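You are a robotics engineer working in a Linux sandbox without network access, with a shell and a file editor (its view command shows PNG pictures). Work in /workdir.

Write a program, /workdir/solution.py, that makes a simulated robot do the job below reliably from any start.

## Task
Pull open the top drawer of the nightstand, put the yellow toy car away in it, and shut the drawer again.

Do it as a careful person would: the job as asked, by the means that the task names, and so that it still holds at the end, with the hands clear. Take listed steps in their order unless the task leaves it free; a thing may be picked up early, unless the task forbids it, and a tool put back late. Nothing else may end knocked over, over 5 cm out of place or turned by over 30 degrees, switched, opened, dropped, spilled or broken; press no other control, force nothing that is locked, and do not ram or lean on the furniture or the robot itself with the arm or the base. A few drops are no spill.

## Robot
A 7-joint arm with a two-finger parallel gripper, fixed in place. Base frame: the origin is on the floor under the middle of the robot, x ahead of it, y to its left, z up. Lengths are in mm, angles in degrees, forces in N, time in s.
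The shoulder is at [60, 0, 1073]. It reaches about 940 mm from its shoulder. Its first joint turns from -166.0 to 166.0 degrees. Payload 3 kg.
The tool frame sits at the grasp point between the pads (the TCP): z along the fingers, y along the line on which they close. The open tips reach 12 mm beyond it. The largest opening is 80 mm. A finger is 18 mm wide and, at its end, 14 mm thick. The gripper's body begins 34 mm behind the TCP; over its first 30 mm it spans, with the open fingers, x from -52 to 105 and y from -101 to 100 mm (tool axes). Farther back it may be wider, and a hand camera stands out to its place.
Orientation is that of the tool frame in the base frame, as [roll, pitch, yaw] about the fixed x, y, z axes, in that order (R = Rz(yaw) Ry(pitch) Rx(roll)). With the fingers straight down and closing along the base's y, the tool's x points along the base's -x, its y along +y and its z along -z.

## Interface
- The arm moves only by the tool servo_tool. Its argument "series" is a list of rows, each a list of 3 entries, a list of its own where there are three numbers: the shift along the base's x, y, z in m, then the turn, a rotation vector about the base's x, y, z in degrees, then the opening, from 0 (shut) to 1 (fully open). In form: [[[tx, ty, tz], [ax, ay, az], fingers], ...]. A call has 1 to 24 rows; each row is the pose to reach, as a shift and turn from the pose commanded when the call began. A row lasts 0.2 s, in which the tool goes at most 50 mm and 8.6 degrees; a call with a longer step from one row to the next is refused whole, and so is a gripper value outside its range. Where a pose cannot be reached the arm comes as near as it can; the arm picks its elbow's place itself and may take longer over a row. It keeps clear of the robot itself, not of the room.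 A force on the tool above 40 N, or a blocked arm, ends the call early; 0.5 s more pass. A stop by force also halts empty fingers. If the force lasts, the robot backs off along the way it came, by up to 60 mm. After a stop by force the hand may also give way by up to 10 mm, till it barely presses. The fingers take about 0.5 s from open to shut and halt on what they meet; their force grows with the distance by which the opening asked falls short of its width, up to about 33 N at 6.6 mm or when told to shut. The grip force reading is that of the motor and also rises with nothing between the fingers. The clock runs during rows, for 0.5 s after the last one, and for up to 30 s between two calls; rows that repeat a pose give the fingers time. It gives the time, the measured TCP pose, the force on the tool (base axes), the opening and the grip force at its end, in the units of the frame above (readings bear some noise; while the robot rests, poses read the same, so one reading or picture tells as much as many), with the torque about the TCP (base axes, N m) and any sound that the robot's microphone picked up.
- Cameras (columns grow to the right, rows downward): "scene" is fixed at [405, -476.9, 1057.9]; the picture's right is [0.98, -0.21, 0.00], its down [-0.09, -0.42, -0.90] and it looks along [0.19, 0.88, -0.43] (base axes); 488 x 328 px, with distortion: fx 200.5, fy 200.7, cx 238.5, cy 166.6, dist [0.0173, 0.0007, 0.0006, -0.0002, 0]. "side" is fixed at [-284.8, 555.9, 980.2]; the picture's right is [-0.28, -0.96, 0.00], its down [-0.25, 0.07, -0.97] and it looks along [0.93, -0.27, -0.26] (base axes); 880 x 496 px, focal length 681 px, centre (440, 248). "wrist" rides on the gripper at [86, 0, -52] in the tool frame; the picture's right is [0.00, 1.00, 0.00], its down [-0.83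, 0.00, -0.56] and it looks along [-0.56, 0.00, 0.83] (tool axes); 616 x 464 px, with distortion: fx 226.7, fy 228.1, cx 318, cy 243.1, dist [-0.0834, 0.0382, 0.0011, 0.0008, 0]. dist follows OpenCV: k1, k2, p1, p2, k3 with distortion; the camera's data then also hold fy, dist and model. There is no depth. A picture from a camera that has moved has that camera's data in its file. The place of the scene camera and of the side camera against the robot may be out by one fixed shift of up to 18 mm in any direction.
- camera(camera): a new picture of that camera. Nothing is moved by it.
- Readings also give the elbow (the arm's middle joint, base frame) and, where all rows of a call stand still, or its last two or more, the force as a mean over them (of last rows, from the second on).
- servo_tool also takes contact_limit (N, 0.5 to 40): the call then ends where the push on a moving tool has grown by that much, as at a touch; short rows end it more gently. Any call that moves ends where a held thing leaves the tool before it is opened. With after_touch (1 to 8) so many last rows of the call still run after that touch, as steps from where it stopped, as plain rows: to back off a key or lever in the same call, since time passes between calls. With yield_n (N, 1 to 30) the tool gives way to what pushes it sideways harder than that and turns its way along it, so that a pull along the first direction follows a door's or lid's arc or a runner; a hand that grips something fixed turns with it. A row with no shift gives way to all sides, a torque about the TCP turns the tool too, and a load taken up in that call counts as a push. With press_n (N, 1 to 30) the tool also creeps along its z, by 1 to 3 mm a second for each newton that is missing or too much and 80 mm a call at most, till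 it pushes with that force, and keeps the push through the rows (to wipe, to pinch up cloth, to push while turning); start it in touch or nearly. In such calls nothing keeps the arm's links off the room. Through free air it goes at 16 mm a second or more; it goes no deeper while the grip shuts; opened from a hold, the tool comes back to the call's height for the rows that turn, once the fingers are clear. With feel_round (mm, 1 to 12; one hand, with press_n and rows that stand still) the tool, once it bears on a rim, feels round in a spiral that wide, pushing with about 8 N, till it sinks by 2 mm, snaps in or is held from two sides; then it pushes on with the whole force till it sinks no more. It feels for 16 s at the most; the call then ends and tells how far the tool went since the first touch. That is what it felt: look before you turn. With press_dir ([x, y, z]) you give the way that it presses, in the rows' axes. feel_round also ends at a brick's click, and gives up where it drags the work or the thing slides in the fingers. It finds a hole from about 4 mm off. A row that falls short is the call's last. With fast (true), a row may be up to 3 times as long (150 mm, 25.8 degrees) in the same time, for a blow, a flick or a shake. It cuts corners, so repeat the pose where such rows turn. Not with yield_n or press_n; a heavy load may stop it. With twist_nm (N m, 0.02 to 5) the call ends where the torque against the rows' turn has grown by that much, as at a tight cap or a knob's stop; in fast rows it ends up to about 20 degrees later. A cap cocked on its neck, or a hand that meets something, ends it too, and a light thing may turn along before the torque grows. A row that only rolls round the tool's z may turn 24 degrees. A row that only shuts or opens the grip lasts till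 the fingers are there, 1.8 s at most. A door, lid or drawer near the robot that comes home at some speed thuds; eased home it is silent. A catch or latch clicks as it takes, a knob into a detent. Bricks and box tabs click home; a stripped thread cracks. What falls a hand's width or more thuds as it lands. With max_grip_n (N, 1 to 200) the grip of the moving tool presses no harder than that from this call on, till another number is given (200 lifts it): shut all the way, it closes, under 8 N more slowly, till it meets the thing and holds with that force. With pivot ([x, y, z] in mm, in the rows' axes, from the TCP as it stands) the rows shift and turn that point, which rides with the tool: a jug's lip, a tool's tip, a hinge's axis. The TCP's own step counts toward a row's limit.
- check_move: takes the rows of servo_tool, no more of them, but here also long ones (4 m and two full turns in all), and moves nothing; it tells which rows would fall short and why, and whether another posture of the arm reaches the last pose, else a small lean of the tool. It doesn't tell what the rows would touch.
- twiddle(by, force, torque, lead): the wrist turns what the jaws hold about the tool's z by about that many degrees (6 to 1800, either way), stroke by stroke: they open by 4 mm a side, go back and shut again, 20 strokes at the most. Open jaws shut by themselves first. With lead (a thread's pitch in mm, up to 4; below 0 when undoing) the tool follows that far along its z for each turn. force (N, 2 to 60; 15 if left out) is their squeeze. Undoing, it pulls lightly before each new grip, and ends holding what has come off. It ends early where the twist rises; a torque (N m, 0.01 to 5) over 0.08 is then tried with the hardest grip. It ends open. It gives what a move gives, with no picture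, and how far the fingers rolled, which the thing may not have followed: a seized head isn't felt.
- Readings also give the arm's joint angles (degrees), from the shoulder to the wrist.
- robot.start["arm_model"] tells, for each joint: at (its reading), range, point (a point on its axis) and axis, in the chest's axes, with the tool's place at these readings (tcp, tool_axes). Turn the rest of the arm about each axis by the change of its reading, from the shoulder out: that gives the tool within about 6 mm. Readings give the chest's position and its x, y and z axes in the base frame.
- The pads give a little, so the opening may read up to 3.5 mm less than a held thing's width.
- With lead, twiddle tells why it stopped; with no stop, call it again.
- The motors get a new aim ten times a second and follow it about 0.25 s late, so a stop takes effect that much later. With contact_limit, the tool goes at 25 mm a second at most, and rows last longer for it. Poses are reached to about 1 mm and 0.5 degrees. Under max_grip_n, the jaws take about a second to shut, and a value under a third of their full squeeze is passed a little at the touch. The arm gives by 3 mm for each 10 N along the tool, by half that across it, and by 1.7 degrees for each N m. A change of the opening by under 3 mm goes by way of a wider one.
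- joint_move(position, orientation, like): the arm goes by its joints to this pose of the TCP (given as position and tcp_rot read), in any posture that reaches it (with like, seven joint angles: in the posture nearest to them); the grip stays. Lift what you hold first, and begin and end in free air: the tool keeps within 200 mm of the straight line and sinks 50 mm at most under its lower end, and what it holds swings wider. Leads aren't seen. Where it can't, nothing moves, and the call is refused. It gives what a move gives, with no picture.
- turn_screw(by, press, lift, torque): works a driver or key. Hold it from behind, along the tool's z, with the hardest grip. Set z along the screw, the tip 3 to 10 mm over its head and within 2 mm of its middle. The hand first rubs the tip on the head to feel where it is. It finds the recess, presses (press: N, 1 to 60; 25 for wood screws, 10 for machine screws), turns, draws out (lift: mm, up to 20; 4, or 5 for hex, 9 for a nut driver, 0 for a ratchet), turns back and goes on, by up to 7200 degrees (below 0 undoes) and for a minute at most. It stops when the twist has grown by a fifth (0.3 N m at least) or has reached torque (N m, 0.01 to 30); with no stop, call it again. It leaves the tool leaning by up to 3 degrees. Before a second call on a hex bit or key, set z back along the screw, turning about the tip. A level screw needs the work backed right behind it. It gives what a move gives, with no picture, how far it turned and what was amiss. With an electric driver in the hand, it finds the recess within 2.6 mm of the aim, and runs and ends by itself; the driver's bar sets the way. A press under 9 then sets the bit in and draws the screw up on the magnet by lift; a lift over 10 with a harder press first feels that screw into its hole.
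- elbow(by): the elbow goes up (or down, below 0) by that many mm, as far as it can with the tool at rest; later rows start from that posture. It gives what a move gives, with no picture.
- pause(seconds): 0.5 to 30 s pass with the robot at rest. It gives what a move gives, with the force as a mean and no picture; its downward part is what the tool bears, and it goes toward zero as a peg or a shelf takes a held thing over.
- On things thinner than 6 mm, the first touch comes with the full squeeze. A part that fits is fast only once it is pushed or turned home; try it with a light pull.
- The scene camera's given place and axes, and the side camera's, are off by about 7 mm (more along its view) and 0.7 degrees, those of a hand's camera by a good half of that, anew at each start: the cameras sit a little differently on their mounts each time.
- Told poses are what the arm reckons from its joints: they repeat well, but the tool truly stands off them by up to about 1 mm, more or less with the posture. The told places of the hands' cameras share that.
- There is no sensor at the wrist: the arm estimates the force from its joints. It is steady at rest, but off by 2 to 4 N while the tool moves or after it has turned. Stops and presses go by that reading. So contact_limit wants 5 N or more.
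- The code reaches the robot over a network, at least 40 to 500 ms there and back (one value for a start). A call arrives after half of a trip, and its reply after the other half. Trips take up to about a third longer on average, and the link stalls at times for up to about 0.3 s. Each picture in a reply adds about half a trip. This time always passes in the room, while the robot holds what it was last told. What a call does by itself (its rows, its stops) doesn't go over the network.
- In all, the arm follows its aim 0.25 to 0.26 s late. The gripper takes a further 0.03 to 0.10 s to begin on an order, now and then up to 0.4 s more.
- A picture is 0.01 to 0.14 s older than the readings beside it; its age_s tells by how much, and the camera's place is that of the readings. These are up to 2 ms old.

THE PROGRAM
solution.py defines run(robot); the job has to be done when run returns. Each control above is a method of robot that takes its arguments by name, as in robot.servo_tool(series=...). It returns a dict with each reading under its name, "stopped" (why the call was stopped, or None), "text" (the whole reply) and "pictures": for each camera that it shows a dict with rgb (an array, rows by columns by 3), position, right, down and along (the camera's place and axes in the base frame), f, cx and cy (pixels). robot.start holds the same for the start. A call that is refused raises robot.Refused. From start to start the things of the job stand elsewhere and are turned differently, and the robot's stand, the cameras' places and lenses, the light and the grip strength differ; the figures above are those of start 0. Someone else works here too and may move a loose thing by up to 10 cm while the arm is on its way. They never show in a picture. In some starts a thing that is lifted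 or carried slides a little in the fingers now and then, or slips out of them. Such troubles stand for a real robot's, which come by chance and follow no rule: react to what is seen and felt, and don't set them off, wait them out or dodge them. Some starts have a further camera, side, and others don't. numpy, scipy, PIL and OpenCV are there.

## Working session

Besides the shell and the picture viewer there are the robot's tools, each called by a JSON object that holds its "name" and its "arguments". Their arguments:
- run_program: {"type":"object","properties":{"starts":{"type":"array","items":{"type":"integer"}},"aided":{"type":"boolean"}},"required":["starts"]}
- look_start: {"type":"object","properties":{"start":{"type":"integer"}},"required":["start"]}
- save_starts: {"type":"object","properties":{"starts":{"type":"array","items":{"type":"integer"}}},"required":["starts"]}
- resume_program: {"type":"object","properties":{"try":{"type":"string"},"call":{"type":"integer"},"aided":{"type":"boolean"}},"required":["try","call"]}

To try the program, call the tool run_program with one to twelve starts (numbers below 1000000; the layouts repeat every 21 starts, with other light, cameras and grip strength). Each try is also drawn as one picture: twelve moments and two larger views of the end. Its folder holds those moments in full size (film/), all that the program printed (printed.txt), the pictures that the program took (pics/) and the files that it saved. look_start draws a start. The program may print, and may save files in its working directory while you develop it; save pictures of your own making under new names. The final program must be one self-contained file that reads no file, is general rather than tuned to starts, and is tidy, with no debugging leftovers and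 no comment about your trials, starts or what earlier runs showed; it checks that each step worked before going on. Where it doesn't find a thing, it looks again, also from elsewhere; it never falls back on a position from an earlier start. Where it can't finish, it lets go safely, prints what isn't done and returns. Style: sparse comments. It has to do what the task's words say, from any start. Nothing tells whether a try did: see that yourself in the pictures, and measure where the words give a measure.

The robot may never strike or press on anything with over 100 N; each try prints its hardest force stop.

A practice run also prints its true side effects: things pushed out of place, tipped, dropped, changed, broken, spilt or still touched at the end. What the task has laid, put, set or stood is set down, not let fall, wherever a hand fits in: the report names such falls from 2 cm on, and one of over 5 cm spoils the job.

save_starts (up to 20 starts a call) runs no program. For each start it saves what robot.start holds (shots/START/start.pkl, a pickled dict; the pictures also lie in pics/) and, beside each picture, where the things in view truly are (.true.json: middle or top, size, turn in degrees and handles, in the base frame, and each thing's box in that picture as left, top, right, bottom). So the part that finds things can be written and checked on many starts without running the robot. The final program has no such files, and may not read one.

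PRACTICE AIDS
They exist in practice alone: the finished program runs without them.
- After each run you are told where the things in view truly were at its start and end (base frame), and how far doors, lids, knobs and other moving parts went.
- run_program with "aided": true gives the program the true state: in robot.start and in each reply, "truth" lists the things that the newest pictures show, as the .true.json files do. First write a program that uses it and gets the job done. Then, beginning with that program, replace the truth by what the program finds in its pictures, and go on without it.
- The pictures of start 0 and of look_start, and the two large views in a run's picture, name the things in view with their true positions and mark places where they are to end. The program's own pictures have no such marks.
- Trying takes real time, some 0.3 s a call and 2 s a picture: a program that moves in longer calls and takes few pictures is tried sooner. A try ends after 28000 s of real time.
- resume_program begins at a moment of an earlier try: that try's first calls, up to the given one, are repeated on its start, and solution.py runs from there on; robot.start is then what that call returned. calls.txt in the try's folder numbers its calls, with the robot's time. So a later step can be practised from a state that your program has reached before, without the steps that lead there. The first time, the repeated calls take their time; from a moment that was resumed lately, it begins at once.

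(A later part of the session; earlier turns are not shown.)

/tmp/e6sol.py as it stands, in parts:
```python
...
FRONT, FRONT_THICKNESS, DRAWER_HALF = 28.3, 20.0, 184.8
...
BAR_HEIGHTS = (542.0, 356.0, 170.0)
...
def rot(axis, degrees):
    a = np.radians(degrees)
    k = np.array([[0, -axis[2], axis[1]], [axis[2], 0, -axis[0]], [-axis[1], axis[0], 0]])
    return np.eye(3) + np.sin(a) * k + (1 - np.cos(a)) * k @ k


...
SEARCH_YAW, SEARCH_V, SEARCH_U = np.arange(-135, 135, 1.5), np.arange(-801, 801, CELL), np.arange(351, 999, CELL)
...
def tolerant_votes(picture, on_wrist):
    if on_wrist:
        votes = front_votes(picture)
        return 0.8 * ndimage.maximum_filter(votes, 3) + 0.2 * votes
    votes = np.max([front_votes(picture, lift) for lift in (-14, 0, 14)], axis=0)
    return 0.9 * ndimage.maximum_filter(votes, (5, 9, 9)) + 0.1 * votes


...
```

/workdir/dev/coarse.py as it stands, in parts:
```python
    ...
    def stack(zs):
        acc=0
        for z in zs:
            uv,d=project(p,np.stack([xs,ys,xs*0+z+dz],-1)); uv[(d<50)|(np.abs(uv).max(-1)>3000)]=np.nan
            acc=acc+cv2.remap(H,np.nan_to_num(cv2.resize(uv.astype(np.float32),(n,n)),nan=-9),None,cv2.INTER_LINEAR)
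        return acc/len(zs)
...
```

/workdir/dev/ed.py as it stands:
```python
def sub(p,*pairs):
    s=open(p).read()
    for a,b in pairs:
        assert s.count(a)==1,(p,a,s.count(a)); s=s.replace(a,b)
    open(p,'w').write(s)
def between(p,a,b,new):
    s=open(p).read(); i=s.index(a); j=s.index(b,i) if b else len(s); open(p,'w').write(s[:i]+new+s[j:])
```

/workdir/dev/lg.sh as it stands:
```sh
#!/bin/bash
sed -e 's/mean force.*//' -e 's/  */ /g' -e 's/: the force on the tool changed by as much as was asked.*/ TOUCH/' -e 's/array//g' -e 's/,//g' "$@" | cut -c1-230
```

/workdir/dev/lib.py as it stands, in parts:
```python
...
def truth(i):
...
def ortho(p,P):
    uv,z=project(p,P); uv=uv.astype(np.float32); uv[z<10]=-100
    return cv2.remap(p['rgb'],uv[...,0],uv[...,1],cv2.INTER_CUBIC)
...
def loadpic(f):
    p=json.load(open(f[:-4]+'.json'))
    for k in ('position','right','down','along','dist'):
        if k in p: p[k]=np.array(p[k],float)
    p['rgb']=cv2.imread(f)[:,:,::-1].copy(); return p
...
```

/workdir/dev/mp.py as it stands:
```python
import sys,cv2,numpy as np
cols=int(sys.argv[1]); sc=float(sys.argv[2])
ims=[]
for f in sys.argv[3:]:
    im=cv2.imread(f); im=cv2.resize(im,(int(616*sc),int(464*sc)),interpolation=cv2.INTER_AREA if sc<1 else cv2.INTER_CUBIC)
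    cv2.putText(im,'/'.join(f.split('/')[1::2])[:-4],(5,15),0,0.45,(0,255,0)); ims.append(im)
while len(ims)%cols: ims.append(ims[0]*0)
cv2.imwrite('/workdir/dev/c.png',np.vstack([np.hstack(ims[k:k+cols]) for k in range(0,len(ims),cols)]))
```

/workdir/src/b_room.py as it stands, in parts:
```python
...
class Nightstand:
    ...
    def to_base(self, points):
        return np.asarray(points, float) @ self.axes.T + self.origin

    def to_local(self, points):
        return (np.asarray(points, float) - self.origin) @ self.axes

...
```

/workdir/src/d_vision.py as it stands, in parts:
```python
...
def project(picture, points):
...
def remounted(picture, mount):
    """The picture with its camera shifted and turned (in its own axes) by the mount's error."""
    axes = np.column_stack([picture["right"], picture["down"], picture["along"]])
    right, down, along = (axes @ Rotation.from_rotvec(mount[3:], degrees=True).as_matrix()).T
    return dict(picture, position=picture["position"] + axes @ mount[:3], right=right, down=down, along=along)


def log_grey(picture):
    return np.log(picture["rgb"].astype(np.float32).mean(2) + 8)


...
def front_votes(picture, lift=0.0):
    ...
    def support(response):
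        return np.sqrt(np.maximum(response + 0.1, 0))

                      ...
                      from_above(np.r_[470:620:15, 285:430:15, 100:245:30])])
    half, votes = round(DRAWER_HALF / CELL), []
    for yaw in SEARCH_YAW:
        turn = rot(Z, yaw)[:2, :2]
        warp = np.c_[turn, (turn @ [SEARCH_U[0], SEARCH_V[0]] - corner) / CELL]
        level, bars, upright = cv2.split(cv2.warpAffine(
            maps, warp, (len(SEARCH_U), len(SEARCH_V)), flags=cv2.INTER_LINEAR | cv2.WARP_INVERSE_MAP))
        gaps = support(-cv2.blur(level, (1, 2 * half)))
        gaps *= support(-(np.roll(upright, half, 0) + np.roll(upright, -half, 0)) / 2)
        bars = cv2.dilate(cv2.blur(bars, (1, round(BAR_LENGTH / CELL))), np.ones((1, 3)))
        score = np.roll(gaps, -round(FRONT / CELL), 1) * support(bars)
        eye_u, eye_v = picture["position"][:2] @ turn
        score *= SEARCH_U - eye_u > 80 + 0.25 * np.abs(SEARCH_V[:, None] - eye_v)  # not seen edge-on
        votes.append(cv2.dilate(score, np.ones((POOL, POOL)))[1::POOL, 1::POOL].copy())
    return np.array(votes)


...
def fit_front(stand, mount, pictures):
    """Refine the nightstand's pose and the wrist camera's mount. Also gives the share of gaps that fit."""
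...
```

View /workdir/runs/015_start46/film.png

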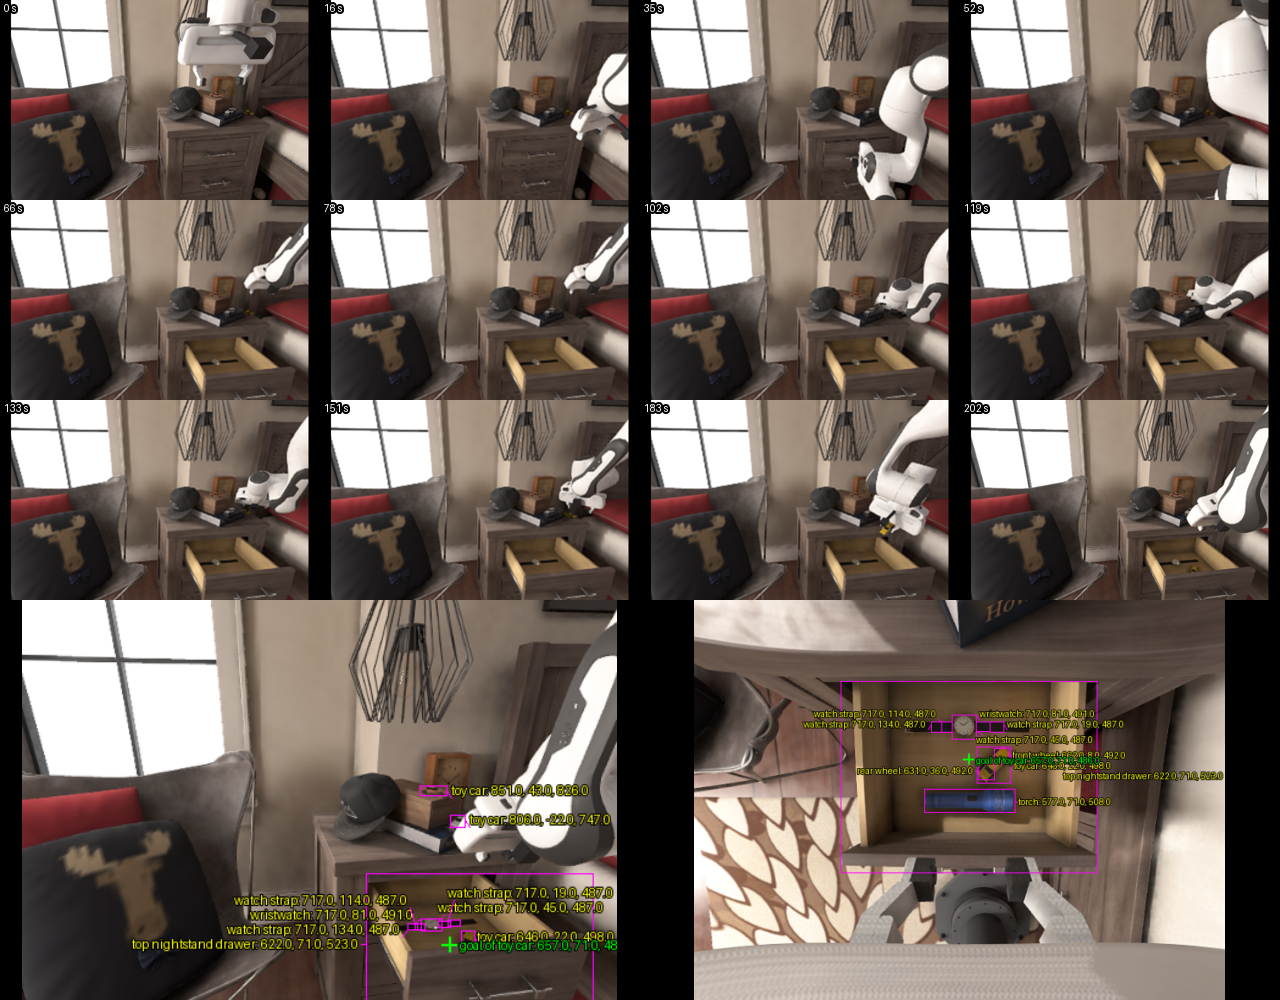

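{"name": "run_program", "arguments": {"starts": [63,67,73,76,81,82], "aided": true}}

```text
start 63: the program ran to its end; ended at 176 s after 80 calls; force stops 0; side effects: none; picture: runs/016_start63/film.png
truly, at the start (base frame, mm): top nightstand drawer middle [669.0, 628.0, 523.0], slid to -0.0 (shut 0.0, open 250.0); toy car middle [814.0, 414.0, 703.0], turned -114.0 degrees
truly, at the end (base frame, mm): top nightstand drawer middle [669.0, 628.0, 523.0], slid to -0.0 (shut 0.0, open 250.0); toy car middle [663.0, 661.0, 498.0], turned -92.0 degrees; front wheel middle [662.0, 640.0, 492.0], turned to 352.5 degrees (shut 0.0, open 360.0); front wheel middle [671.0, 525.0, 742.0], turned to 0.0 degrees (shut 0.0, open 360.0); toy car middle [691.0, 519.0, 747.0], turned 163.0 degrees; rear wheel middle [664.0, 682.0, 492.0], turned to 336.2 degrees (shut 0.0, open 360.0); middle nightstand drawer middle [669.0, 628.0, 337.0], slid to 0.0 (shut 0.0, open 250.0); big book middle [715.0, 628.0, 713.0], turned -20.0 degrees; front wheel middle [680.0, 576.0, 821.0], turned to -0.0 degrees (shut 0.0, open 360.0); toy car middle [677.0, 597.0, 826.0], turned -83.0 degrees; wooden box middle [705.0, 659.0, 768.0], turned -20.0 degrees; rear wheel middle [674.0, 618.0, 821.0], turned to -0.0 degrees (shut 0.0, open 360.0); wooden lid middle [705.0, 659.0, 806.0], turned -20.0 degrees; baseball cap middle [560.0, 764.0, 799.0], turned -110.0 degrees
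truly, parts that move: top nightstand drawer slides from 0 (shut) to 250 (open) mm: -0 at the start, -0 to 244.1 on the way, -0 at the end; front wheel turns from 0 (shut) to 360 (open) degrees: -0 at the start, -0 to -0 on the way, -0 at the end; front wheel turns from 0 (shut) to 360 (open) degrees: 0 at the start, 0 to 0 on the way, 0 at the end; rear wheel turns from 0 (shut) to 360 (open) degrees: -0 at the start, -0 to 336.5 on the way, 336.2 at the end; rear wheel turns from 0 (shut) to 360 (open) degrees: -0 at the start, -0 to -0 on the way, -0 at the end; front wheel turns from 0 (shut) to 360 (open) degrees: 0 at the start, -7.8 to 0 on the way, -7.8 at the end; rear wheel turns from 0 (shut) to 360 (open) degrees: 0 at the start, 0 to 0 on the way, 0 at the end; rear wheel turns from 0 (shut) to 360 (open) degrees: 0 at the start, 0 to 0 on the way, 0 at the end

start 67: the program ran to its end; ended at 154 s after 76 calls; force stops 0; side effects: none; picture: runs/016_start67/film.png
truly, at the start (base frame, mm): top nightstand drawer middle [867.0, 71.0, 523.0], slid to -0.0 (shut 0.0, open 250.0); toy car middle [872.0, -177.0, 703.0], turned 24.0 degrees; baseball cap middle [886.0, 244.0, 799.0], turned -155.0 degrees; front wheel middle [838.0, 27.0, 821.0], turned to -0.0 degrees (shut 0.0, open 360.0); toy car middle [851.0, 43.0, 826.0], turned -128.0 degrees; rear wheel middle [864.0, 60.0, 821.0], turned to -0.0 degrees (shut 0.0, open 360.0); front wheel middle [796.0, -3.0, 742.0], turned to 0.0 degrees (shut 0.0, open 360.0); toy car middle [806.0, -22.0, 747.0], turned 118.0 degrees
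truly, at the end (base frame, mm): top nightstand drawer middle [867.0, 71.0, 523.0], slid to -0.0 (shut 0.0, open 250.0); toy car middle [896.0, 137.0, 498.0], turned 43.0 degrees; front wheel middle [796.0, -3.0, 742.0], turned to 0.0 degrees (shut 0.0, open 360.0); toy car middle [806.0, -22.0, 747.0], turned 118.0 degrees; rear wheel middle [816.0, -40.0, 742.0], turned to 0.0 degrees (shut 0.0, open 360.0); middle nightstand drawer middle [867.0, 71.0, 337.0], slid to 0.0 (shut 0.0, open 250.0); big book middle [899.0, 38.0, 713.0], turned -65.0 degrees; toy car middle [851.0, 43.0, 826.0], turned -128.0 degrees; wooden box middle [914.0, 67.0, 768.0], turned -65.0 degrees; wooden lid middle [914.0, 67.0, 806.0], turned -65.0 degrees; baseball cap middle [886.0, 244.0, 799.0], turned -155.0 degrees
truly, parts that move: top nightstand drawer slides from 0 (shut) to 250 (open) mm: -0 at the start, -0 to 244.9 on the way, -0 at the end; front wheel turns from 0 (shut) to 360 (open) degrees: -0 at the start, -0 to -0 on the way, -0 at the end; rear wheel turns from 0 (shut) to 360 (open) degrees: -0 at the start, -8.4 to -0 on the way, 0 at the end; front wheel turns from 0 (shut) to 360 (open) degrees: 0 at the start, 0 to 0 on the way, 0 at the end; front wheel turns from 0 (shut) to 360 (open) degrees: 0 at the start, 0 to 19.8 on the way, 0 at the end; rear wheel turns from 0 (shut) to 360 (open) degrees: 0 at the start, 0 to 0 on the way, 0 at the end; rear wheel turns from 0 (shut) to 360 (open) degrees: 0 at the start, 0 to 0 on the way, 0 at the end; middle nightstand drawer slides from 0 (shut) to 250 (open) mm: 0 at the start, 0 to 0 on the way, 0 at the end

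start 73: the program ran to its end; ended at 52 s after 30 calls; force stops 0; side effects: none; picture: runs/016_start73/film.png
truly, at the start (base frame, mm): top nightstand drawer middle [867.0, 21.0, 523.0], slid to -0.0 (shut 0.0, open 250.0); toy car middle [804.0, -221.0, 703.0], turned 117.0 degrees; front wheel middle [794.0, -202.0, 697.0], turned to 0.0 degrees (shut 0.0, open 360.0); rear wheel middle [813.0, -240.0, 697.0], turned to 0.0 degrees (shut 0.0, open 360.0); toy car middle [806.0, -72.0, 747.0], turned 118.0 degrees; front wheel middle [838.0, -23.0, 821.0], turned to -0.0 degrees (shut 0.0, open 360.0); toy car middle [851.0, -7.0, 826.0], turned -128.0 degrees
truly, at the end (base frame, mm): top nightstand drawer middle [867.0, 21.0, 523.0], slid to -0.0 (shut 0.0, open 250.0); toy car middle [804.0, -221.0, 703.0], turned 117.0 degrees; toy car middle [806.0, -72.0, 747.0], turned 118.0 degrees; middle nightstand drawer middle [867.0, 21.0, 337.0], slid to 0.0 (shut 0.0, open 250.0); big book middle [899.0, -12.0, 713.0], turned -65.0 degrees; wooden box middle [914.0, 17.0, 768.0], turned -65.0 degrees; front wheel middle [838.0, -23.0, 821.0], turned to -0.0 degrees (shut 0.0, open 360.0); toy car middle [851.0, -7.0, 826.0], turned -128.0 degrees; rear wheel middle [864.0, 10.0, 821.0], turned to -0.0 degrees (shut 0.0, open 360.0); wooden lid middle [914.0, 17.0, 806.0], turned -65.0 degrees; baseball cap middle [886.0, 194.0, 799.0], turned -155.0 degrees; bottom nightstand drawer middle [867.0, 21.0, 147.0], slid to -0.0 (shut 0.0, open 250.0)
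truly, parts that move: top nightstand drawer slides from 0 (shut) to 250 (open) mm: -0 at the start, -0 to -0 on the way, -0 at the end; front wheel turns from 0 (shut) to 360 (open) degrees: 0 at the start, 0 to 0 on the way, 0 at the end; rear wheel turns from 0 (shut) to 360 (open) degrees: 0 at the start, 0 to 0 on the way, -0 at the end; front wheel turns from 0 (shut) to 360 (open) degrees: -0 at the start, -0 to -0 on the way, -0 at the end; front wheel turns from 0 (shut) to 360 (open) degrees: -0 at the start, -0 to -0 on the way, -0 at the end; front wheel turns from 0 (shut) to 360 (open) degrees: 0 at the start, 0 to 0 on the way, 0 at the end; rear wheel turns from 0 (shut) to 360 (open) degrees: 0 at the start, 0 to 0 on the way, 0 at the end; rear wheel turns from 0 (shut) to 360 (open) degrees: -0 at the start, -0 to -0 on the way, -0 at the end
Gave up: the handle could not be gripped.
Not done: opening the drawer, putting the car in it and shutting it.

start 76: the program ran to its end; ended at 138 s after 76 calls; force stops 0; side effects: none; picture: runs/016_start76/film.png
truly, at the start (base frame, mm): top nightstand drawer middle [867.0, 71.0, 523.0], slid to -0.0 (shut 0.0, open 250.0); toy car middle [836.0, -167.0, 703.0], turned 11.0 degrees; front wheel middle [796.0, -3.0, 742.0], turned to 0.0 degrees (shut 0.0, open 360.0); toy car middle [806.0, -22.0, 747.0], turned 118.0 degrees; rear wheel middle [816.0, -40.0, 742.0], turned to 0.0 degrees (shut 0.0, open 360.0); front wheel middle [838.0, 27.0, 821.0], turned to -0.0 degrees (shut 0.0, open 360.0); toy car middle [851.0, 43.0, 826.0], turned -128.0 degrees; rear wheel middle [815.0, -171.0, 697.0], turned to 0.0 degrees (shut 0.0, open 360.0); rear wheel middle [864.0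, 60.0, 821.0], turned to -0.0 degrees (shut 0.0, open 360.0)
truly, at the end (base frame, mm): top nightstand drawer middle [867.0, 71.0, 523.0], slid to 0.2 (shut 0.0, open 250.0); toy car middle [892.0, 137.0, 498.0], turned 43.0 degrees; front wheel middle [796.0, -3.0, 742.0], turned to 0.0 degrees (shut 0.0, open 360.0); toy car middle [806.0, -22.0, 747.0], turned 118.0 degrees; middle nightstand drawer middle [867.0, 71.0, 337.0], slid to 0.0 (shut 0.0, open 250.0); big book middle [899.0, 38.0, 713.0], turned -65.0 degrees; front wheel middle [838.0, 27.0, 821.0], turned to -0.0 degrees (shut 0.0, open 360.0); toy car middle [851.0, 43.0, 826.0], turned -128.0 degrees; wooden box middle [914.0, 67.0, 768.0], turned -65.0 degrees; rear wheel middle [864.0, 60.0, 821.0], turned to -0.0 degrees (shut 0.0, open 360.0); wooden lid middle [914.0, 67.0, 806.0], turned -65.0 degrees; baseball cap middle [886.0, 244.0, 799.0], turned -155.0 degrees
truly, parts that move: top nightstand drawer slides from 0 (shut) to 250 (open) mm: -0 at the start, -0 to 244.8 on the way, 0.2 at the end; front wheel turns from 0 (shut) to 360 (open) degrees: 0 at the start, 0 to 0 on the way, 0 at the end; rear wheel turns from 0 (shut) to 360 (open) degrees: 0 at the start, 0 to 0 on the way, 0 at the end; front wheel turns from 0 (shut) to 360 (open) degrees: -0 at the start, -0 to -0 on the way, -0 at the end; rear wheel turns from 0 (shut) to 360 (open) degrees: 0 at the start, 0 to 0 on the way, 0 at the end; rear wheel turns from 0 (shut) to 360 (open) degrees: -0 at the start, -0 to -0 on the way, -0 at the end; rear wheel turns from 0 (shut) to 360 (open) degrees: -0 at the start, -0 to 662.9 on the way, -0 at the end; front wheel turns from 0 (shut) to 360 (open) degrees: 0 at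 the start, 0 to 0 on the way, 0 at the end

start 81: the program ran to its end; ended at 152 s after 84 calls; force stops 0; side effects: none; picture: runs/016_start81/film.png
truly, at the start (base frame, mm): top nightstand drawer middle [867.0, 71.0, 523.0], slid to -0.0 (shut 0.0, open 250.0); toy car middle [890.0, -160.0, 703.0], turned 4.0 degrees
truly, at the end (base frame, mm): top nightstand drawer middle [867.0, 71.0, 523.0], slid to 0.1 (shut 0.0, open 250.0); toy car middle [890.0, 113.0, 498.0], turned 50.0 degrees; rear wheel middle [876.0, 97.0, 492.0], turned to -80.0 degrees (shut 0.0, open 360.0); front wheel middle [796.0, -3.0, 742.0], turned to 0.0 degrees (shut 0.0, open 360.0); toy car middle [806.0, -22.0, 747.0], turned 118.0 degrees; rear wheel middle [816.0, -40.0, 742.0], turned to 0.0 degrees (shut 0.0, open 360.0); front wheel middle [903.0, 129.0, 492.0], turned to 72.7 degrees (shut 0.0, open 360.0); middle nightstand drawer middle [867.0, 71.0, 337.0], slid to 0.0 (shut 0.0, open 250.0); big book middle [899.0, 38.0, 713.0], turned -65.0 degrees; front wheel middle [838.0, 27.0, 821.0], turned to -0.0 degrees (shut 0.0, open 360.0); toy car middle [851.0, 43.0, 826.0], turned -128.0 degrees; wooden box middle [914.0, 67.0, 768.0], turned -65.0 degrees; rear wheel middle [864.0, 60.0, 821.0], turned to -0.0 degrees (shut 0.0, open 360.0); wooden lid middle [914.0, 67.0, 806.0], turned -65.0 degrees; baseball cap middle [886.0, 244.0, 799.0], turned -155.0 degrees
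truly, parts that move: top nightstand drawer slides from 0 (shut) to 250 (open) mm: -0 at the start, -0 to 245 on the way, 0.1 at the end; front wheel turns from 0 (shut) to 360 (open) degrees: -0 at the start, -0 to -0 on the way, -0 at the end; rear wheel turns from 0 (shut) to 360 (open) degrees: -0 at the start, -78.8 to -0 on the way, -78.8 at the end; front wheel turns from 0 (shut) to 360 (open) degrees: 0 at the start, 0 to 0 on the way, 0 at the end; rear wheel turns from 0 (shut) to 360 (open) degrees: -0 at the start, -0 to -0 on the way, -0 at the end; rear wheel turns from 0 (shut) to 360 (open) degrees: 0 at the start, 0 to 0 on the way, 0 at the end; rear wheel turns from 0 (shut) to 360 (open) degrees: 0 at the start, 0 to 0 on the way, 0 at the end; front wheel turns from 0 (shut) to 360 (open) degrees: 0 at the start, 0 to 0 on the way, 0 at the end

start 82: the program ran to its end; ended at 164 s after 79 calls; force stops 0; side effects: none; picture: runs/016_start82/film.png
truly, at the start (base frame, mm): top nightstand drawer middle [669.0, 628.0, 523.0], slid to -0.0 (shut 0.0, open 250.0); toy car middle [800.0, 413.0, 703.0], turned -144.0 degrees; front wheel middle [680.0, 576.0, 821.0], turned to -0.0 degrees (shut 0.0, open 360.0); front wheel middle [671.0, 525.0, 742.0], turned to 0.0 degrees (shut 0.0, open 360.0)
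truly, at the end (base frame, mm): top nightstand drawer middle [669.0, 628.0, 523.0], slid to -0.0 (shut 0.0, open 250.0); toy car middle [694.0, 630.0, 498.0], turned -180.0 degrees; front wheel middle [673.0, 630.0, 492.0], turned to 236.6 degrees (shut 0.0, open 360.0); front wheel middle [671.0, 525.0, 742.0], turned to 0.0 degrees (shut 0.0, open 360.0); toy car middle [691.0, 519.0, 747.0], turned 163.0 degrees; middle nightstand drawer middle [669.0, 628.0, 337.0], slid to 0.0 (shut 0.0, open 250.0); big book middle [715.0, 628.0, 713.0], turned -20.0 degrees; front wheel middle [680.0, 576.0, 821.0], turned to -0.0 degrees (shut 0.0, open 360.0); toy car middle [677.0, 597.0, 826.0], turned -83.0 degrees; wooden box middle [705.0, 659.0, 768.0], turned -20.0 degrees; rear wheel middle [674.0, 618.0, 821.0], turned to -0.0 degrees (shut 0.0, open 360.0); wooden lid middle [705.0, 659.0, 806.0], turned -20.0 degrees; baseball cap middle [560.0, 764.0, 799.0], turned -110.0 degrees
truly, parts that move: top nightstand drawer slides from 0 (shut) to 250 (open) mm: -0 at the start, -0 to 244.8 on the way, -0 at the end; front wheel turns from 0 (shut) to 360 (open) degrees: -0 at the start, -0 to -0 on the way, -0 at the end; front wheel turns from 0 (shut) to 360 (open) degrees: 0 at the start, 0 to 0 on the way, 0 at the end; rear wheel turns from 0 (shut) to 360 (open) degrees: -0 at the start, -0 to 198.7 on the way, -0 at the end; front wheel turns from 0 (shut) to 360 (open) degrees: 0 at the start, 0 to 0 on the way, 0 at the end; rear wheel turns from 0 (shut) to 360 (open) degrees: 0 at the start, 0 to 0 on the way, 0 at the end; rear wheel turns from 0 (shut) to 360 (open) degrees: -0 at the start, -0 to -0 on the way, -0 at the end; rear wheel turns from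 0 (shut) to 360 (open) degrees: 0 at the start, 0 to 0 on the way, 0 at the end
```

```bash
cd /workdir && dev/lg.sh runs/016_start73/log.txt | cut -c1-200
```

```text
joint 10.9 [530.9 35.5 1077.1] [ 4 -18 1 140 0 48 0] F [1.1 2.2 -0.9] w 80.1 0.1 
shot 1 wrist [804.0 -221.0 703.0] 117.0 0 -0.0
joint 13.7 [558.5 92.1 920.9] [ 6 4 4 142 1 25 15] F [0.2 0.4 -1.4] w 80.1 0.1 
joint 15.1 [525.2 117.9 769.9] [ 27 26 -10 144 5 2 28] F [1.5 1.6 0.5] w 80.1 0.0 
shot 2 wrist [804.0 -221.0 703.0] 117.0 0 -0.0
joint 18.0 [524.6 -22.2 770.6] [-12 24 6 147 -10 0 -11] F [0.4 0.3 0.4] w 80.1 0.1 
shot 3 wrist [804.0 -221.0 703.0] 117.0 0 -0.0
servo 20.6 [524.7 -21.9 770.4] [-12 24 6 147 -10 0 -11] F [0.1 0.5 0.5] w 40.0 0.1 
joint 26.1 [439.9 -8.9 644.9] [-11 44 4 133 42 30 22] F [0.1 -1.5 -0.8] w 40.0 0.1 
joint 28.3 [476.5 96.4 587.1] [-11 62 4 119 94 60 55] F [-1.0 -2.2 1.3] w 40.0 0.1 
joint 30.2 [599.2 45.2 544.9] [-12 82 3 105 144 89 86] F [-2.4 -1.1 -0.8] w 40.0 0.2 
shot 4 wrist [804.0 -221.0 703.0] 117.0 0 -0.0
## refine (([706.1 61.3 0. ]) 0.19 ([ 4.  0.5 -16.1 0.  -0.3 0. ]) 0.65 [[706.0 21.0 542.0]] None)
joint 31.9 [675.9 47.2 545.3] [ -8 84 3 92 148 80 92] F [-1.8 -2.0 0.6] w 40.0 0.1 
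servo 33.9 [705.2 59.5 541.2] [-13 87 10 84 144 73 88] F [-2.7 -4.0 0.3] w 40.0 0.0 
servo 35.1 [705.6 59.5 541.6] [-13 88 10 84 144 73 88] F [-0.5 -2.7 -0.2] w 22.1 26.8 
servo 36.3 [705.3 59.4 541.2] [-13 87 10 84 144 73 89] F [-1.5 -3.1 -1.5] w 40.3 0.0 
servo 37.2 [674.9 46.6 544.2] [-15 85 9 91 142 76 87] F [2.1 -1.1 2.0] w 40.3 0.0 
shot 5 wrist [804.0 -221.0 703.0] 117.0 0 -0.0
## refine (([706.3 61.5 0. ]) 0.24 ([ 3.4 0.5 -15.4 0.  -0.1 -0. ]) 0.63 [[706.0 21.0 542.0]] None)
joint 39.1 [675.8 46.8 544.8] [ -8 84 3 92 148 80 92] F [1.1 0.2 1.0] w 40.3 0.0 
servo 41.1 [705.3 59.3 541.4] [-13 87 10 84 144 73 89] F [-4.1 -4.7 0.2] w 40.3 0.0 
servo 42.2 [705.5 59.3 541.5] [-13 88 10 84 144 73 89] F [-2.8 -5.3 0.2] w 22.1 26.1 
servo 43.8 [705.5 59.3 541.6] [-13 87 10 84 144 73 88] F [-0.4 -0.6 -1.2] w 40.0 0.1 
servo 44.8 [674.5 47.9 545.0] [-15 85 9 91 142 77 87] F [0.6 -0.3 -1.0] w 40.0 0.1 
shot 6 wrist [804.0 -221.0 703.0] 117.0 0 -0.0
## refine (([706.5 61.3 0. ]) 0.27 ([ 3.5 0.6 -14.6 0.  -0.1 -0.1]) 0.66 [[706.0 21.0 542.0]] None)
joint 46.6 [675.6 47.3 544.4] [ -8 84 3 92 148 80 92] F [-0.7 -0.1 -1.0] w 40.0 0.0 
servo 48.5 [705.8 59.4 542.3] [-13 87 10 84 144 73 89] F [-3.1 -3.2 -0.5] w 40.0 0.0 
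servo 49.7 [706.2 59.3 541.6] [-13 88 10 84 144 74 88] F [-1.9 -2.9 -0.7] w 22.1 26.1 
servo 51.3 [706.1 59.3 541.6] [-13 88 10 84 144 74 88] F [-1.3 0.6 -0.5] w 39.8 0.0 
servo 52.3 [675.3 47.0 544.6] [-15 85 9 91 142 77 87] F [0.8 0.4 0.0] w 39.8 0.1 
shot 7 wrist [804.0 -221.0 703.0] 117.0 0 -0.0
## refine (([706.5 61.4 0. ]) 0.28 ([ 3.5 0.6 -14.5 0.  -0.1 -0.1]) 0.66 [[706.0 21.0 542.0]] None)
```

```bash
cd /workdir && for s in 63 67 76 81 82; do echo == $s; dev/lg.sh runs/016_start$s/log.txt | grep -E 'TOUCH|REFUSED|stopped|thud|short|reach|left|sound|heard' | cut -c1-200; done
```

```text
== 63
servo 75.3 [808.2 370.7 725.1] [ 28 83 0 40 -20 43 -127] F [-1.4 0.2 1.4] w 80.1 0.1 stopped in row 19 TOUCH
servo 172.0 [555.8 513.1 542.2] [ 30 93 14 68 150 61 88] F [-1.5 -4.6 -0.7] w 10.4 39.6 stopped in row 21 TOUCH
== 67
servo 145.9 [710.0 71.3 541.7] [-10 87 9 84 147 73 89] F [-10.7 -3.5 0.5] w 10.3 25.0 heard: thud
servo 150.2 [710.8 71.2 541.4] [-10 87 9 83 147 72 89] F [-1.4 -1.2 0.5] w 10.3 25.1 stopped in row 9 TOUCH
== 76
servo 134.6 [707.3 71.9 541.3] [ -9 87 8 84 147 73 -90] F [-0.9 0.0 0.4] w 10.3 34.5 stopped in row 8 TOUCH
== 81
servo 66.5 [882.8 -163.2 708.2] [ -16 84 8 41 3 35 -199] F [-0.9 0.3 1.3] w 48.3 0.0 stopped in row 7 TOUCH
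servo 75.9 [884.7 -163.1 708.1] [ -15 87 7 36 5 38 -201] F [-0.4 0.8 0.6] w 48.3 0.1 stopped in row 7 TOUCH
servo 148.8 [707.3 71.3 541.6] [-10 87 8 84 146 73 -90] F [-0.7 -0.7 0.0] w 10.3 40.7 stopped in row 11 TOUCH
== 82
servo 77.9 [826.2 390.1 724.6] [ 28 86 0 39 -38 28 -117] F [0.5 0.7 0.8] w 79.9 0.1 stopped in row 18 TOUCH
servo 160.1 [557.5 517.9 541.5] [ 31 94 14 67 151 61 -91] F [0.7 -1.8 0.4] w 10.4 19.7 stopped in row 24 TOUCH
```

```bash
cd /workdir && ls runs/016_start73/pics | head -20; python3 dev/mp.py 3 0.8 $(ls runs/016_start73/pics/*.png | head -6)
```

```text
000_scene.json
000_scene.png
000_side.json
000_side.png
000_wrist.json
000_wrist.png
003_wrist.json
003_wrist.png
006_wrist.json
006_wrist.png
009_wrist.json
009_wrist.png
015_wrist.json
015_wrist.png
023_wrist.json
023_wrist.png
030_wrist.json
030_wrist.png
037_wrist.json
037_wrist.png
```

View /workdir/dev/c.png

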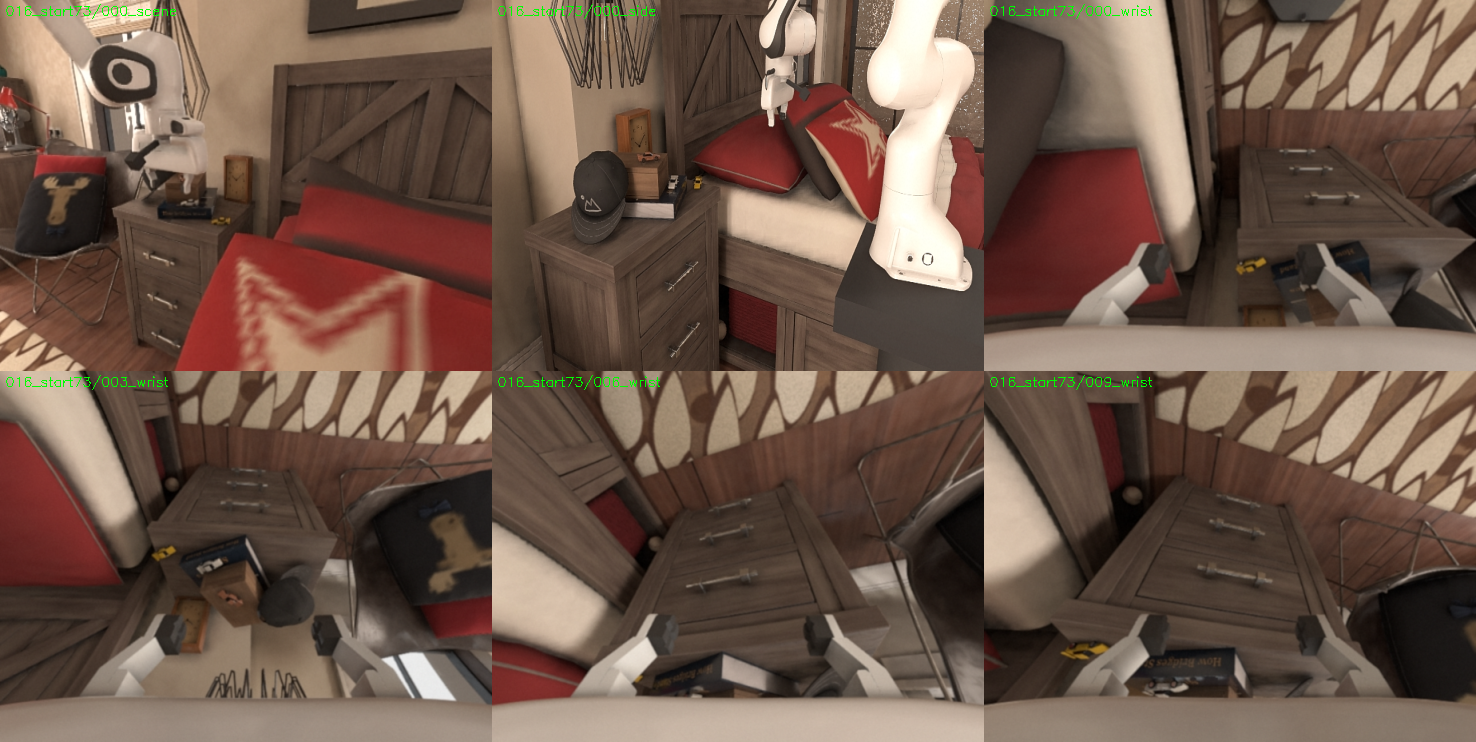

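```bash
cd /workdir && cat > dev/v1.py <<'E'
import sys; sys.path.insert(0,'dev')
from fake import *
np.set_printoptions(precision=2)
fs=sorted(glob.glob('runs/016_start73/pics/*.png'))[:6]
iy=np.argmin(abs(SEARCH_YAW)); iu=np.argmin(abs(SEARCH_U[1::3]-706)); iv=np.argmin(abs(SEARCH_V[1::3]-21))
print(SEARCH_V[1::3][iv-7:iv+9]-21)
for f in fs:
    p=lib.loadpic(f); v=tolerant_votes(p,'wrist' in f)
    print(f[-13:],v[iy,iv-7:iv+9,iu],round(v.max(),2))
st=Nightstand(706,21,0); ims=[]
for f in fs[2:]+[sorted(glob.glob('runs/016_start73/pics/*.png'))[6]]:
    p=lib.loadpic(f); vs,zs=np.meshgrid(np.arange(320,-320,-1.5),np.arange(700,50,-1.5))
    ims.append(lib.ortho(p,st.to_base(np.stack([vs*0+FRONT,vs,zs],-1))))
ims.append(ims[0]*0)
cv2.imwrite('dev/c.png',cv2.convertScaleAbs(np.vstack([np.hstack(ims[:3]),np.hstack(ims[3:])])[:,:,::-1],alpha=1.8))
E
OMP_NUM_THREADS=1 python3 dev/v1.py
```

```text
[-63. -54. -45. -36. -27. -18.  -9.   0.   9.  18.  27.  36.  45.  54.  63.  72.]
000_scene.png [0.54 0.55 0.64 0.76 0.77 0.77 0.75 0.76 0.8  0.79 0.77 0.74 0.75 0.71 0.64 0.63] 0.82
/000_side.png [0.56 0.55 0.6  0.6  0.59 0.58 0.62 0.6  0.58 0.6  0.59 0.43 0.41 0.41 0.38 0.37] 0.62
000_wrist.png [0.4  0.52 0.52 0.63 0.57 0.64 0.72 0.76 0.67 0.77 0.82 0.78 0.61 0.48 0.47 0.47] 0.83
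003_wrist.png [0.32 0.32 0.32 0.4  0.47 0.43 0.53 0.51 0.55 0.48 0.6  0.62 0.5  0.46 0.44 0.41] 0.63
006_wrist.png [0.43 0.42 0.43 0.53 0.54 0.51 0.58 0.59 0.58 0.53 0.66 0.68 0.6  0.43 0.43 0.32] 0.68
009_wrist.png [0.5  0.48 0.59 0.63 0.62 0.62 0.68 0.68 0.63 0.57 0.69 0.71 0.6  0.49 0.48 0.38] 0.71
```

View /workdir/dev/c.png

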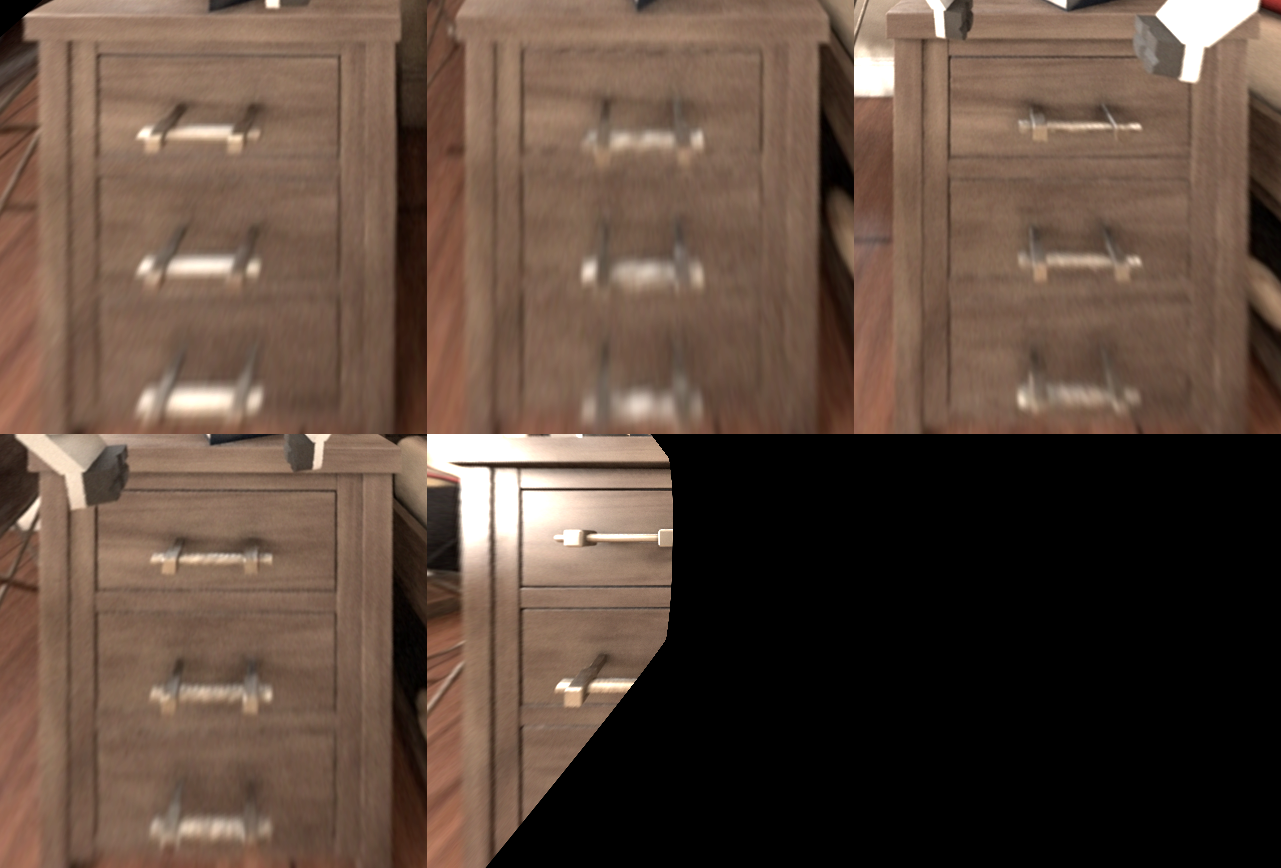

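```bash
cd /workdir && python3 - <<'E'
import sys; sys.path.insert(0,'dev')
from ed import *
sub('src/d_vision.py',("gaps *= support(-(np.roll(upright, half, 0) + np.roll(upright, -half, 0)) / 2)","gaps *= np.sqrt(support(-np.roll(upright, half, 0)) * support(-np.roll(upright, -half, 0)))"))
E
cat > dev/v2.py <<'E'
import sys,re; sys.path.insert(0,'dev')
from fake import *
np.set_printoptions(precision=2)
def bar_contrast(picture, stand, vs):
    out=0
    for z in BAR_HEIGHTS[:2]:
        pts=stand.to_base(np.stack([vs*0,vs,vs*0+z],-1))
        g=log_grey(picture); ridge=cv2.GaussianBlur(g,(0,0),0.8)-cv2.GaussianBlur(g,(0,0),4)
        px,_=project(picture,pts); out=out+np.clip(ndimage.map_coordinates(np.abs(ridge),px.T[::-1],order=1),0,.12)
    return out
for r in sorted(glob.glob('runs/00[789]_*')+glob.glob('runs/01[6-9]_*')+glob.glob('runs/0[2-9]?_*'))[int(sys.argv[1])::2]:
    n=int(r.split('start')[1]); h,yaw,_=lib.truth(n%21); T=Nightstand(h[0],h[1],np.degrees(yaw))
    fs=sorted(glob.glob(r+'/pics/*.png')); f0=[f for f in fs if '/000_' in f]; fw=[f for f in fs if '/000_' not in f and 'wrist' in f][:3]
    P=[lib.loadpic(f) for f in f0+fw]; Vs=[tolerant_votes(p,'wrist' in f) for p,f in zip(P,f0+fw)]
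    def best(v):
        c=np.unravel_index(v.argmax(),v.shape); y=SEARCH_YAW[c[0]]; o=rot(Z,y)@[SEARCH_U[c[2]*3+1],SEARCH_V[c[1]*3+1],0]; return Nightstand(o[0],o[1],y),c
    s0,_=best(sum(Vs[:-3])); s1,c=best(sum(Vs[:-2])); s2,_=best(sum(Vs)+Vs[-1]+Vs[-2])
    e=lambda s:np.r_[T.to_local(s.origin)[:2],s.yaw-T.yaw].round().astype(int)
    fits=[fit_front(Nightstand(*s2.to_base([0,d,0])[:2],s2.yaw),np.zeros(6),P[-2:]) for d in (-40,0,40)]
    s,m,_=max(fits,key=lambda f:f[2]); vs=np.arange(-200,200.)
    prof=ndimage.uniform_filter1d(sum(bar_contrast(remounted(p,m),s,vs) for p in P[-2:]),168)
    print(n,e(s0),e(s1),'%.2f/%.2f'%(Vs[-3][c],Vs[-3].max()),e(s2),'shares',np.array([f[2] for f in fits]),e(s),'bar at',vs[prof.argmax()],flush=True)
E
export OMP_NUM_THREADS=1; (python3 dev/v2.py 0 > /tmp/a.txt 2>&1 &  python3 dev/v2.py 1 > /tmp/b.txt 2>&1; wait); cat /tmp/a.txt /tmp/b.txt
```

```text
21 [22 16  2] [ 3 14  0] 0.43/0.44 [-6 -4  0] shares [0.41 0.53 0.41] [-6  1  0] bar at 199.0
24 [-20   5   3] [-11   5   3] 0.39/0.42 [-3 39  2] shares [0.56 0.5  0.39] [-2  1  0] bar at 1.0
30 [ -5 -20  -2] [ -5 -20  -2] 0.43/0.48 [ -5 -20  -2] shares [0.3  0.33 0.25] [-13  -5  -5] bar at 10.0
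38 [-21  13   2] [-10  13   0] 0.24/0.28 [-1 -5  0] shares [0.41 0.55 0.42] [-1  0  0] bar at -1.0
1 [8 4 0] [8 4 0] 0.81/0.81 [8 4 0] shares [0.61 0.88 0.62] [1 1 0] bar at 0.0
42 [ 3  3 -2] [ 3  3 -2] 0.53/0.53 [-6 34  2] shares [0.86 0.59 0.47] [0 1 0] bar at 0.0
46 [-4 14  3] [-8 -5 -2] 0.38/0.38 [-15  -5  -3] shares [0.56 0.58 0.73] [ 7 21  0] bar at -28.0
51 [-4  4  0] [-3  0  2] 0.52/0.52 [-5 -2 -2] shares [0.62 0.9  0.66] [1 0 0] bar at 0.0
63 [ 3 -4  0] [ 3 -4  0] 0.73/0.86 [3 5 0] shares [0.61 0.85 0.59] [-1  1  0] bar at 1.0
73 [ 0  0 -2] [ 0 -9 -2] 0.52/0.54 [-1 27  0] shares [0.85 0.58 0.47] [ 1 -2  0] bar at -1.0
81 [8 4 0] [8 4 0] 0.54/0.54 [8 4 0] shares [0.63 0.85 0.62] [1 0 0] bar at 0.0
22 [17 -5  0] [17  4  0] 0.52/0.52 [-3  4  2] shares [0.39 0.49 0.45] [-3 -3  0] bar at -1.0
28 [13 -2  4] [18 -3  2] 0.49/0.51 [-1  5  0] shares [0.47 0.54 0.45] [-1 -1  0] bar at 188.0
35 [12 25  2] [12 23  0] 0.33/0.35 [ 3 -4  0] shares [0.5  0.62 0.42] [ 0 -3  0] bar at 38.0
39 [ 8 13  0] [ 8 13  0] 0.46/0.46 [-1  4  0] shares [0.45 0.61 0.47] [ 0 -2 -1] bar at 0.0
12 [ 0 -1  0] [ 0 -3  2] 0.63/0.63 [ 0 -1  0] shares [0.6  0.85 0.58] [0 1 0] bar at 0.0
45 [-2  0  0] [-2  0  0] 0.89/0.89 [-2  0  0] shares [0.6  0.84 0.56] [0 0 0] bar at 0.0
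49 [ 8 -4  0] [ 8 -4  0] 0.81/0.81 [ 8 -4  0] shares [0.66 0.89 0.64] [2 1 0] bar at 0.0
59 [8 4 0] [8 4 0] 0.46/0.50 [8 4 0] shares [0.58 0.82 0.57] [ 3 -1  0] bar at 0.0
67 [-1 13  0] [ 6 -4  2] 0.50/0.50 [ 6 -4  2] shares [0.56 0.77 0.55] [3 0 1] bar at 0.0
76 [8 4 0] [8 4 0] 0.47/0.61 [8 4 0] shares [0.5  0.68 0.57] [ 5 -3  0] bar at 0.0
82 [ 3 -4  0] [ 3 -4  0] 0.82/0.83 [3 5 0] shares [0.63 0.81 0.62] [4 4 0] bar at 0.0
```

```bash
cd /workdir && dev/lg.sh runs/016_start67/log.txt | tail -16 | cut -c1-170; echo; dev/lg.sh runs/016_start81/log.txt | sed -n '/shot 6/,/plan_carry/p' | cut -c1-170
```

```text
joint 121.3 [487.6 -13.7 722.4] [ 8 32 -1 146 37 -4 -130] F [-0.9 -0.6 -0.6] w 39.8 0.1 
joint 123.7 [332.8 37.4 607.0] [ -1 49 1 139 71 32 -61] F [4.7 1.3 1.0] w 39.8 0.0 
joint 126.1 [349.2 129.5 572.0] [ -7 67 0 132 106 70 6] F [6.1 3.1 0.0] w 39.8 0.1 
joint 128.6 [433.9 57.6 544.6] [-16 85 1 124 139 108 72] F [6.3 2.4 0.6] w 39.8 0.1 
servo 130.6 [465.4 71.2 541.9] [-16 84 4 121 141 103 73] F [1.0 -1.1 0.5] w 39.8 0.0 
servo 131.8 [465.1 71.0 541.4] [-16 84 4 121 141 103 73] F [0.8 -0.6 0.4] w 10.3 25.1 
servo 133.2 [475.6 70.9 541.1] [-15 84 4 120 142 102 74] F [-2.4 0.2 0.5] w 10.3 24.8 
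servo 138.5 [690.7 71.1 541.5] [-10 86 9 88 148 75 88] F [0.7 -1.7 -0.3] w 10.3 25.5 
servo 140.5 [703.1 71.3 541.5] [-10 87 9 85 148 74 89] F [-1.5 -1.3 -0.2] w 10.3 25.1 
servo 145.9 [710.0 71.3 541.7] [-10 87 9 84 147 73 89] F [-10.7 -3.5 0.5] w 10.3 25.0 heard: thud
servo 147.7 [710.0 71.3 541.7] [-10 87 9 83 147 72 89] F [-16.6 -3.5 4.3] w 10.3 25.4 
servo 150.2 [710.8 71.2 541.4] [-10 87 9 83 147 72 89] F [-1.4 -1.2 0.5] w 10.3 25.1 stopped in row 9 TOUCH
servo 151.4 [710.6 71.9 542.3] [-10 87 9 84 147 72 89] F [0.1 -0.1 0.3] w 40.3 0.0 
servo 152.5 [679.1 58.5 545.1] [-13 84 9 91 146 76 87] F [1.4 0.3 1.2] w 40.3 0.0 
## leave_handle 0
joint 153.8 [602.0 58.3 544.6] [ -9 82 3 105 149 89 86] F [-0.6 -1.0 1.4] w 40.3 0.0 

shot 6 wrist [890.0 -160.0 703.0] 4.0 0 245.0
## car_on_top (([ 184.5 -232.  701. ]) -176 'err along/across' ([ 0.1 -1.4]) 0)
## plan_grasp (([ -19. 87. 18. 38. -11. 36. -195.]) 1.4)
servo 58.7 [737.6 -132.3 866.5] [ -12 34 0 117 -10 -5 -172] F [0.0 -3.4 2.9] w 48.3 0.1 
joint 60.8 [822.5 -180.5 800.7] [ -18 55 5 83 -2 22 -186] F [0.3 -4.2 2.4] w 48.3 0.1 
joint 62.2 [867.2 -161.7 745.7] [ -17 71 8 60 4 29 -199] F [-1.5 -2.7 2.5] w 48.3 0.0 
shot 7 wrist [890.0 -160.0 703.0] 4.0 0 245.0
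## car_on_top (([ 181.9 -233.4 701. ]) -176 'err along/across' ([-2.6 -2.7]) 0)
servo 64.2 [882.5 -163.5 733.0] [ -16 78 8 49 4 32 -200] F [1.1 0.2 0.6] w 48.3 0.1 
servo 66.5 [882.8 -163.2 708.2] [ -16 84 8 41 3 35 -199] F [-0.9 0.3 1.3] w 48.3 0.0 stopped in row 7 TOUCH
servo 67.8 [882.9 -163.0 752.9] [ -17 75 9 52 3 33 -199] F [-0.6 -0.8 -1.5] w 48.3 0.0 
shot 8 wrist [890.0 -160.0 703.0] 4.0 0 245.0
## car_on_top (([ 182.  -233.7 701. ]) -177 'err along/across' ([-2.6 -3. ]) -1)
## plan_grasp (([ -15. 86. 6. 37. 6. 37. -201.]) 1.4)
servo 70.5 [883.1 -163.2 753.3] [ -17 75 8 52 3 33 -199] F [-0.8 -1.0 -0.8] w 48.3 0.1 
joint 71.6 [866.3 -164.1 746.2] [ -16 71 6 60 6 30 -201] F [-0.4 0.2 -1.2] w 48.3 0.0 
shot 9 wrist [890.0 -160.0 703.0] 4.0 0 245.0
## car_on_top (([ 182.  -233.3 701. ]) -176 'err along/across' ([-2.5 -2.5]) 0)
servo 73.5 [884.1 -163.4 732.4] [ -15 80 6 46 5 36 -201] F [0.2 -0.3 0.5] w 48.3 0.0 
servo 75.9 [884.7 -163.1 708.1] [ -15 87 7 36 5 38 -201] F [-0.4 0.8 0.6] w 48.3 0.1 stopped in row 7 TOUCH
servo 77.3 [884.1 -163.2 752.1] [ -16 76 7 50 5 35 -200] F [0.4 -0.1 0.0] w 48.3 0.0 
shot 10 wrist [890.0 -160.0 703.0] 4.0 0 245.0
## car_on_top (([ 181.9 -233.2 701. ]) -176 'err along/across' ([-2.7 -2.4]) 0)
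## plan_grasp (([ -14. 85. 5. 39. 7. 37. -202.]) 1.4)
servo 79.6 [883.9 -163.0 752.6] [ -16 76 7 50 5 35 -200] F [0.0 -0.5 0.1] w 48.3 0.0 
joint 80.8 [865.3 -164.4 746.1] [ -17 71 7 60 5 30 -201] F [0.5 0.4 0.5] w 48.3 0.1 
shot 11 wrist [890.0 -160.0 703.0] 4.0 0 245.0
## car_on_top (([ 182.2 -233.  701. ]) -176 'err along/across' ([-2.3 -2.3]) 0)
servo 82.7 [883.1 -161.8 731.2] [ -16 79 8 46 4 35 -200] F [-1.6 -0.7 0.3] w 48.3 0.0 
servo 84.5 [884.3 -163.3 708.4] [ -15 86 8 37 4 38 -201] F [1.2 0.1 -0.2] w 48.3 0.0 
servo 85.7 [884.2 -163.3 708.2] [ -16 86 8 37 4 37 -201] F [1.2 -0.4 0.9] w 34.3 0.1 
servo 86.9 [884.2 -163.3 708.2] [ -16 86 8 37 4 37 -201] F [1.4 -0.2 0.8] w 26.7 41.0 
## plan_carry (([-62.8 40.8 509.7]) ([643.  111.5 509.7]) [[-131.0 -2.0 508.0 87.0 23.0 22.0 90.0] [10.0 49.0 502.0 55.0 16.0 16.0 91.0] [-180.0 123.0 508.0 38.0 22.0 22.
```

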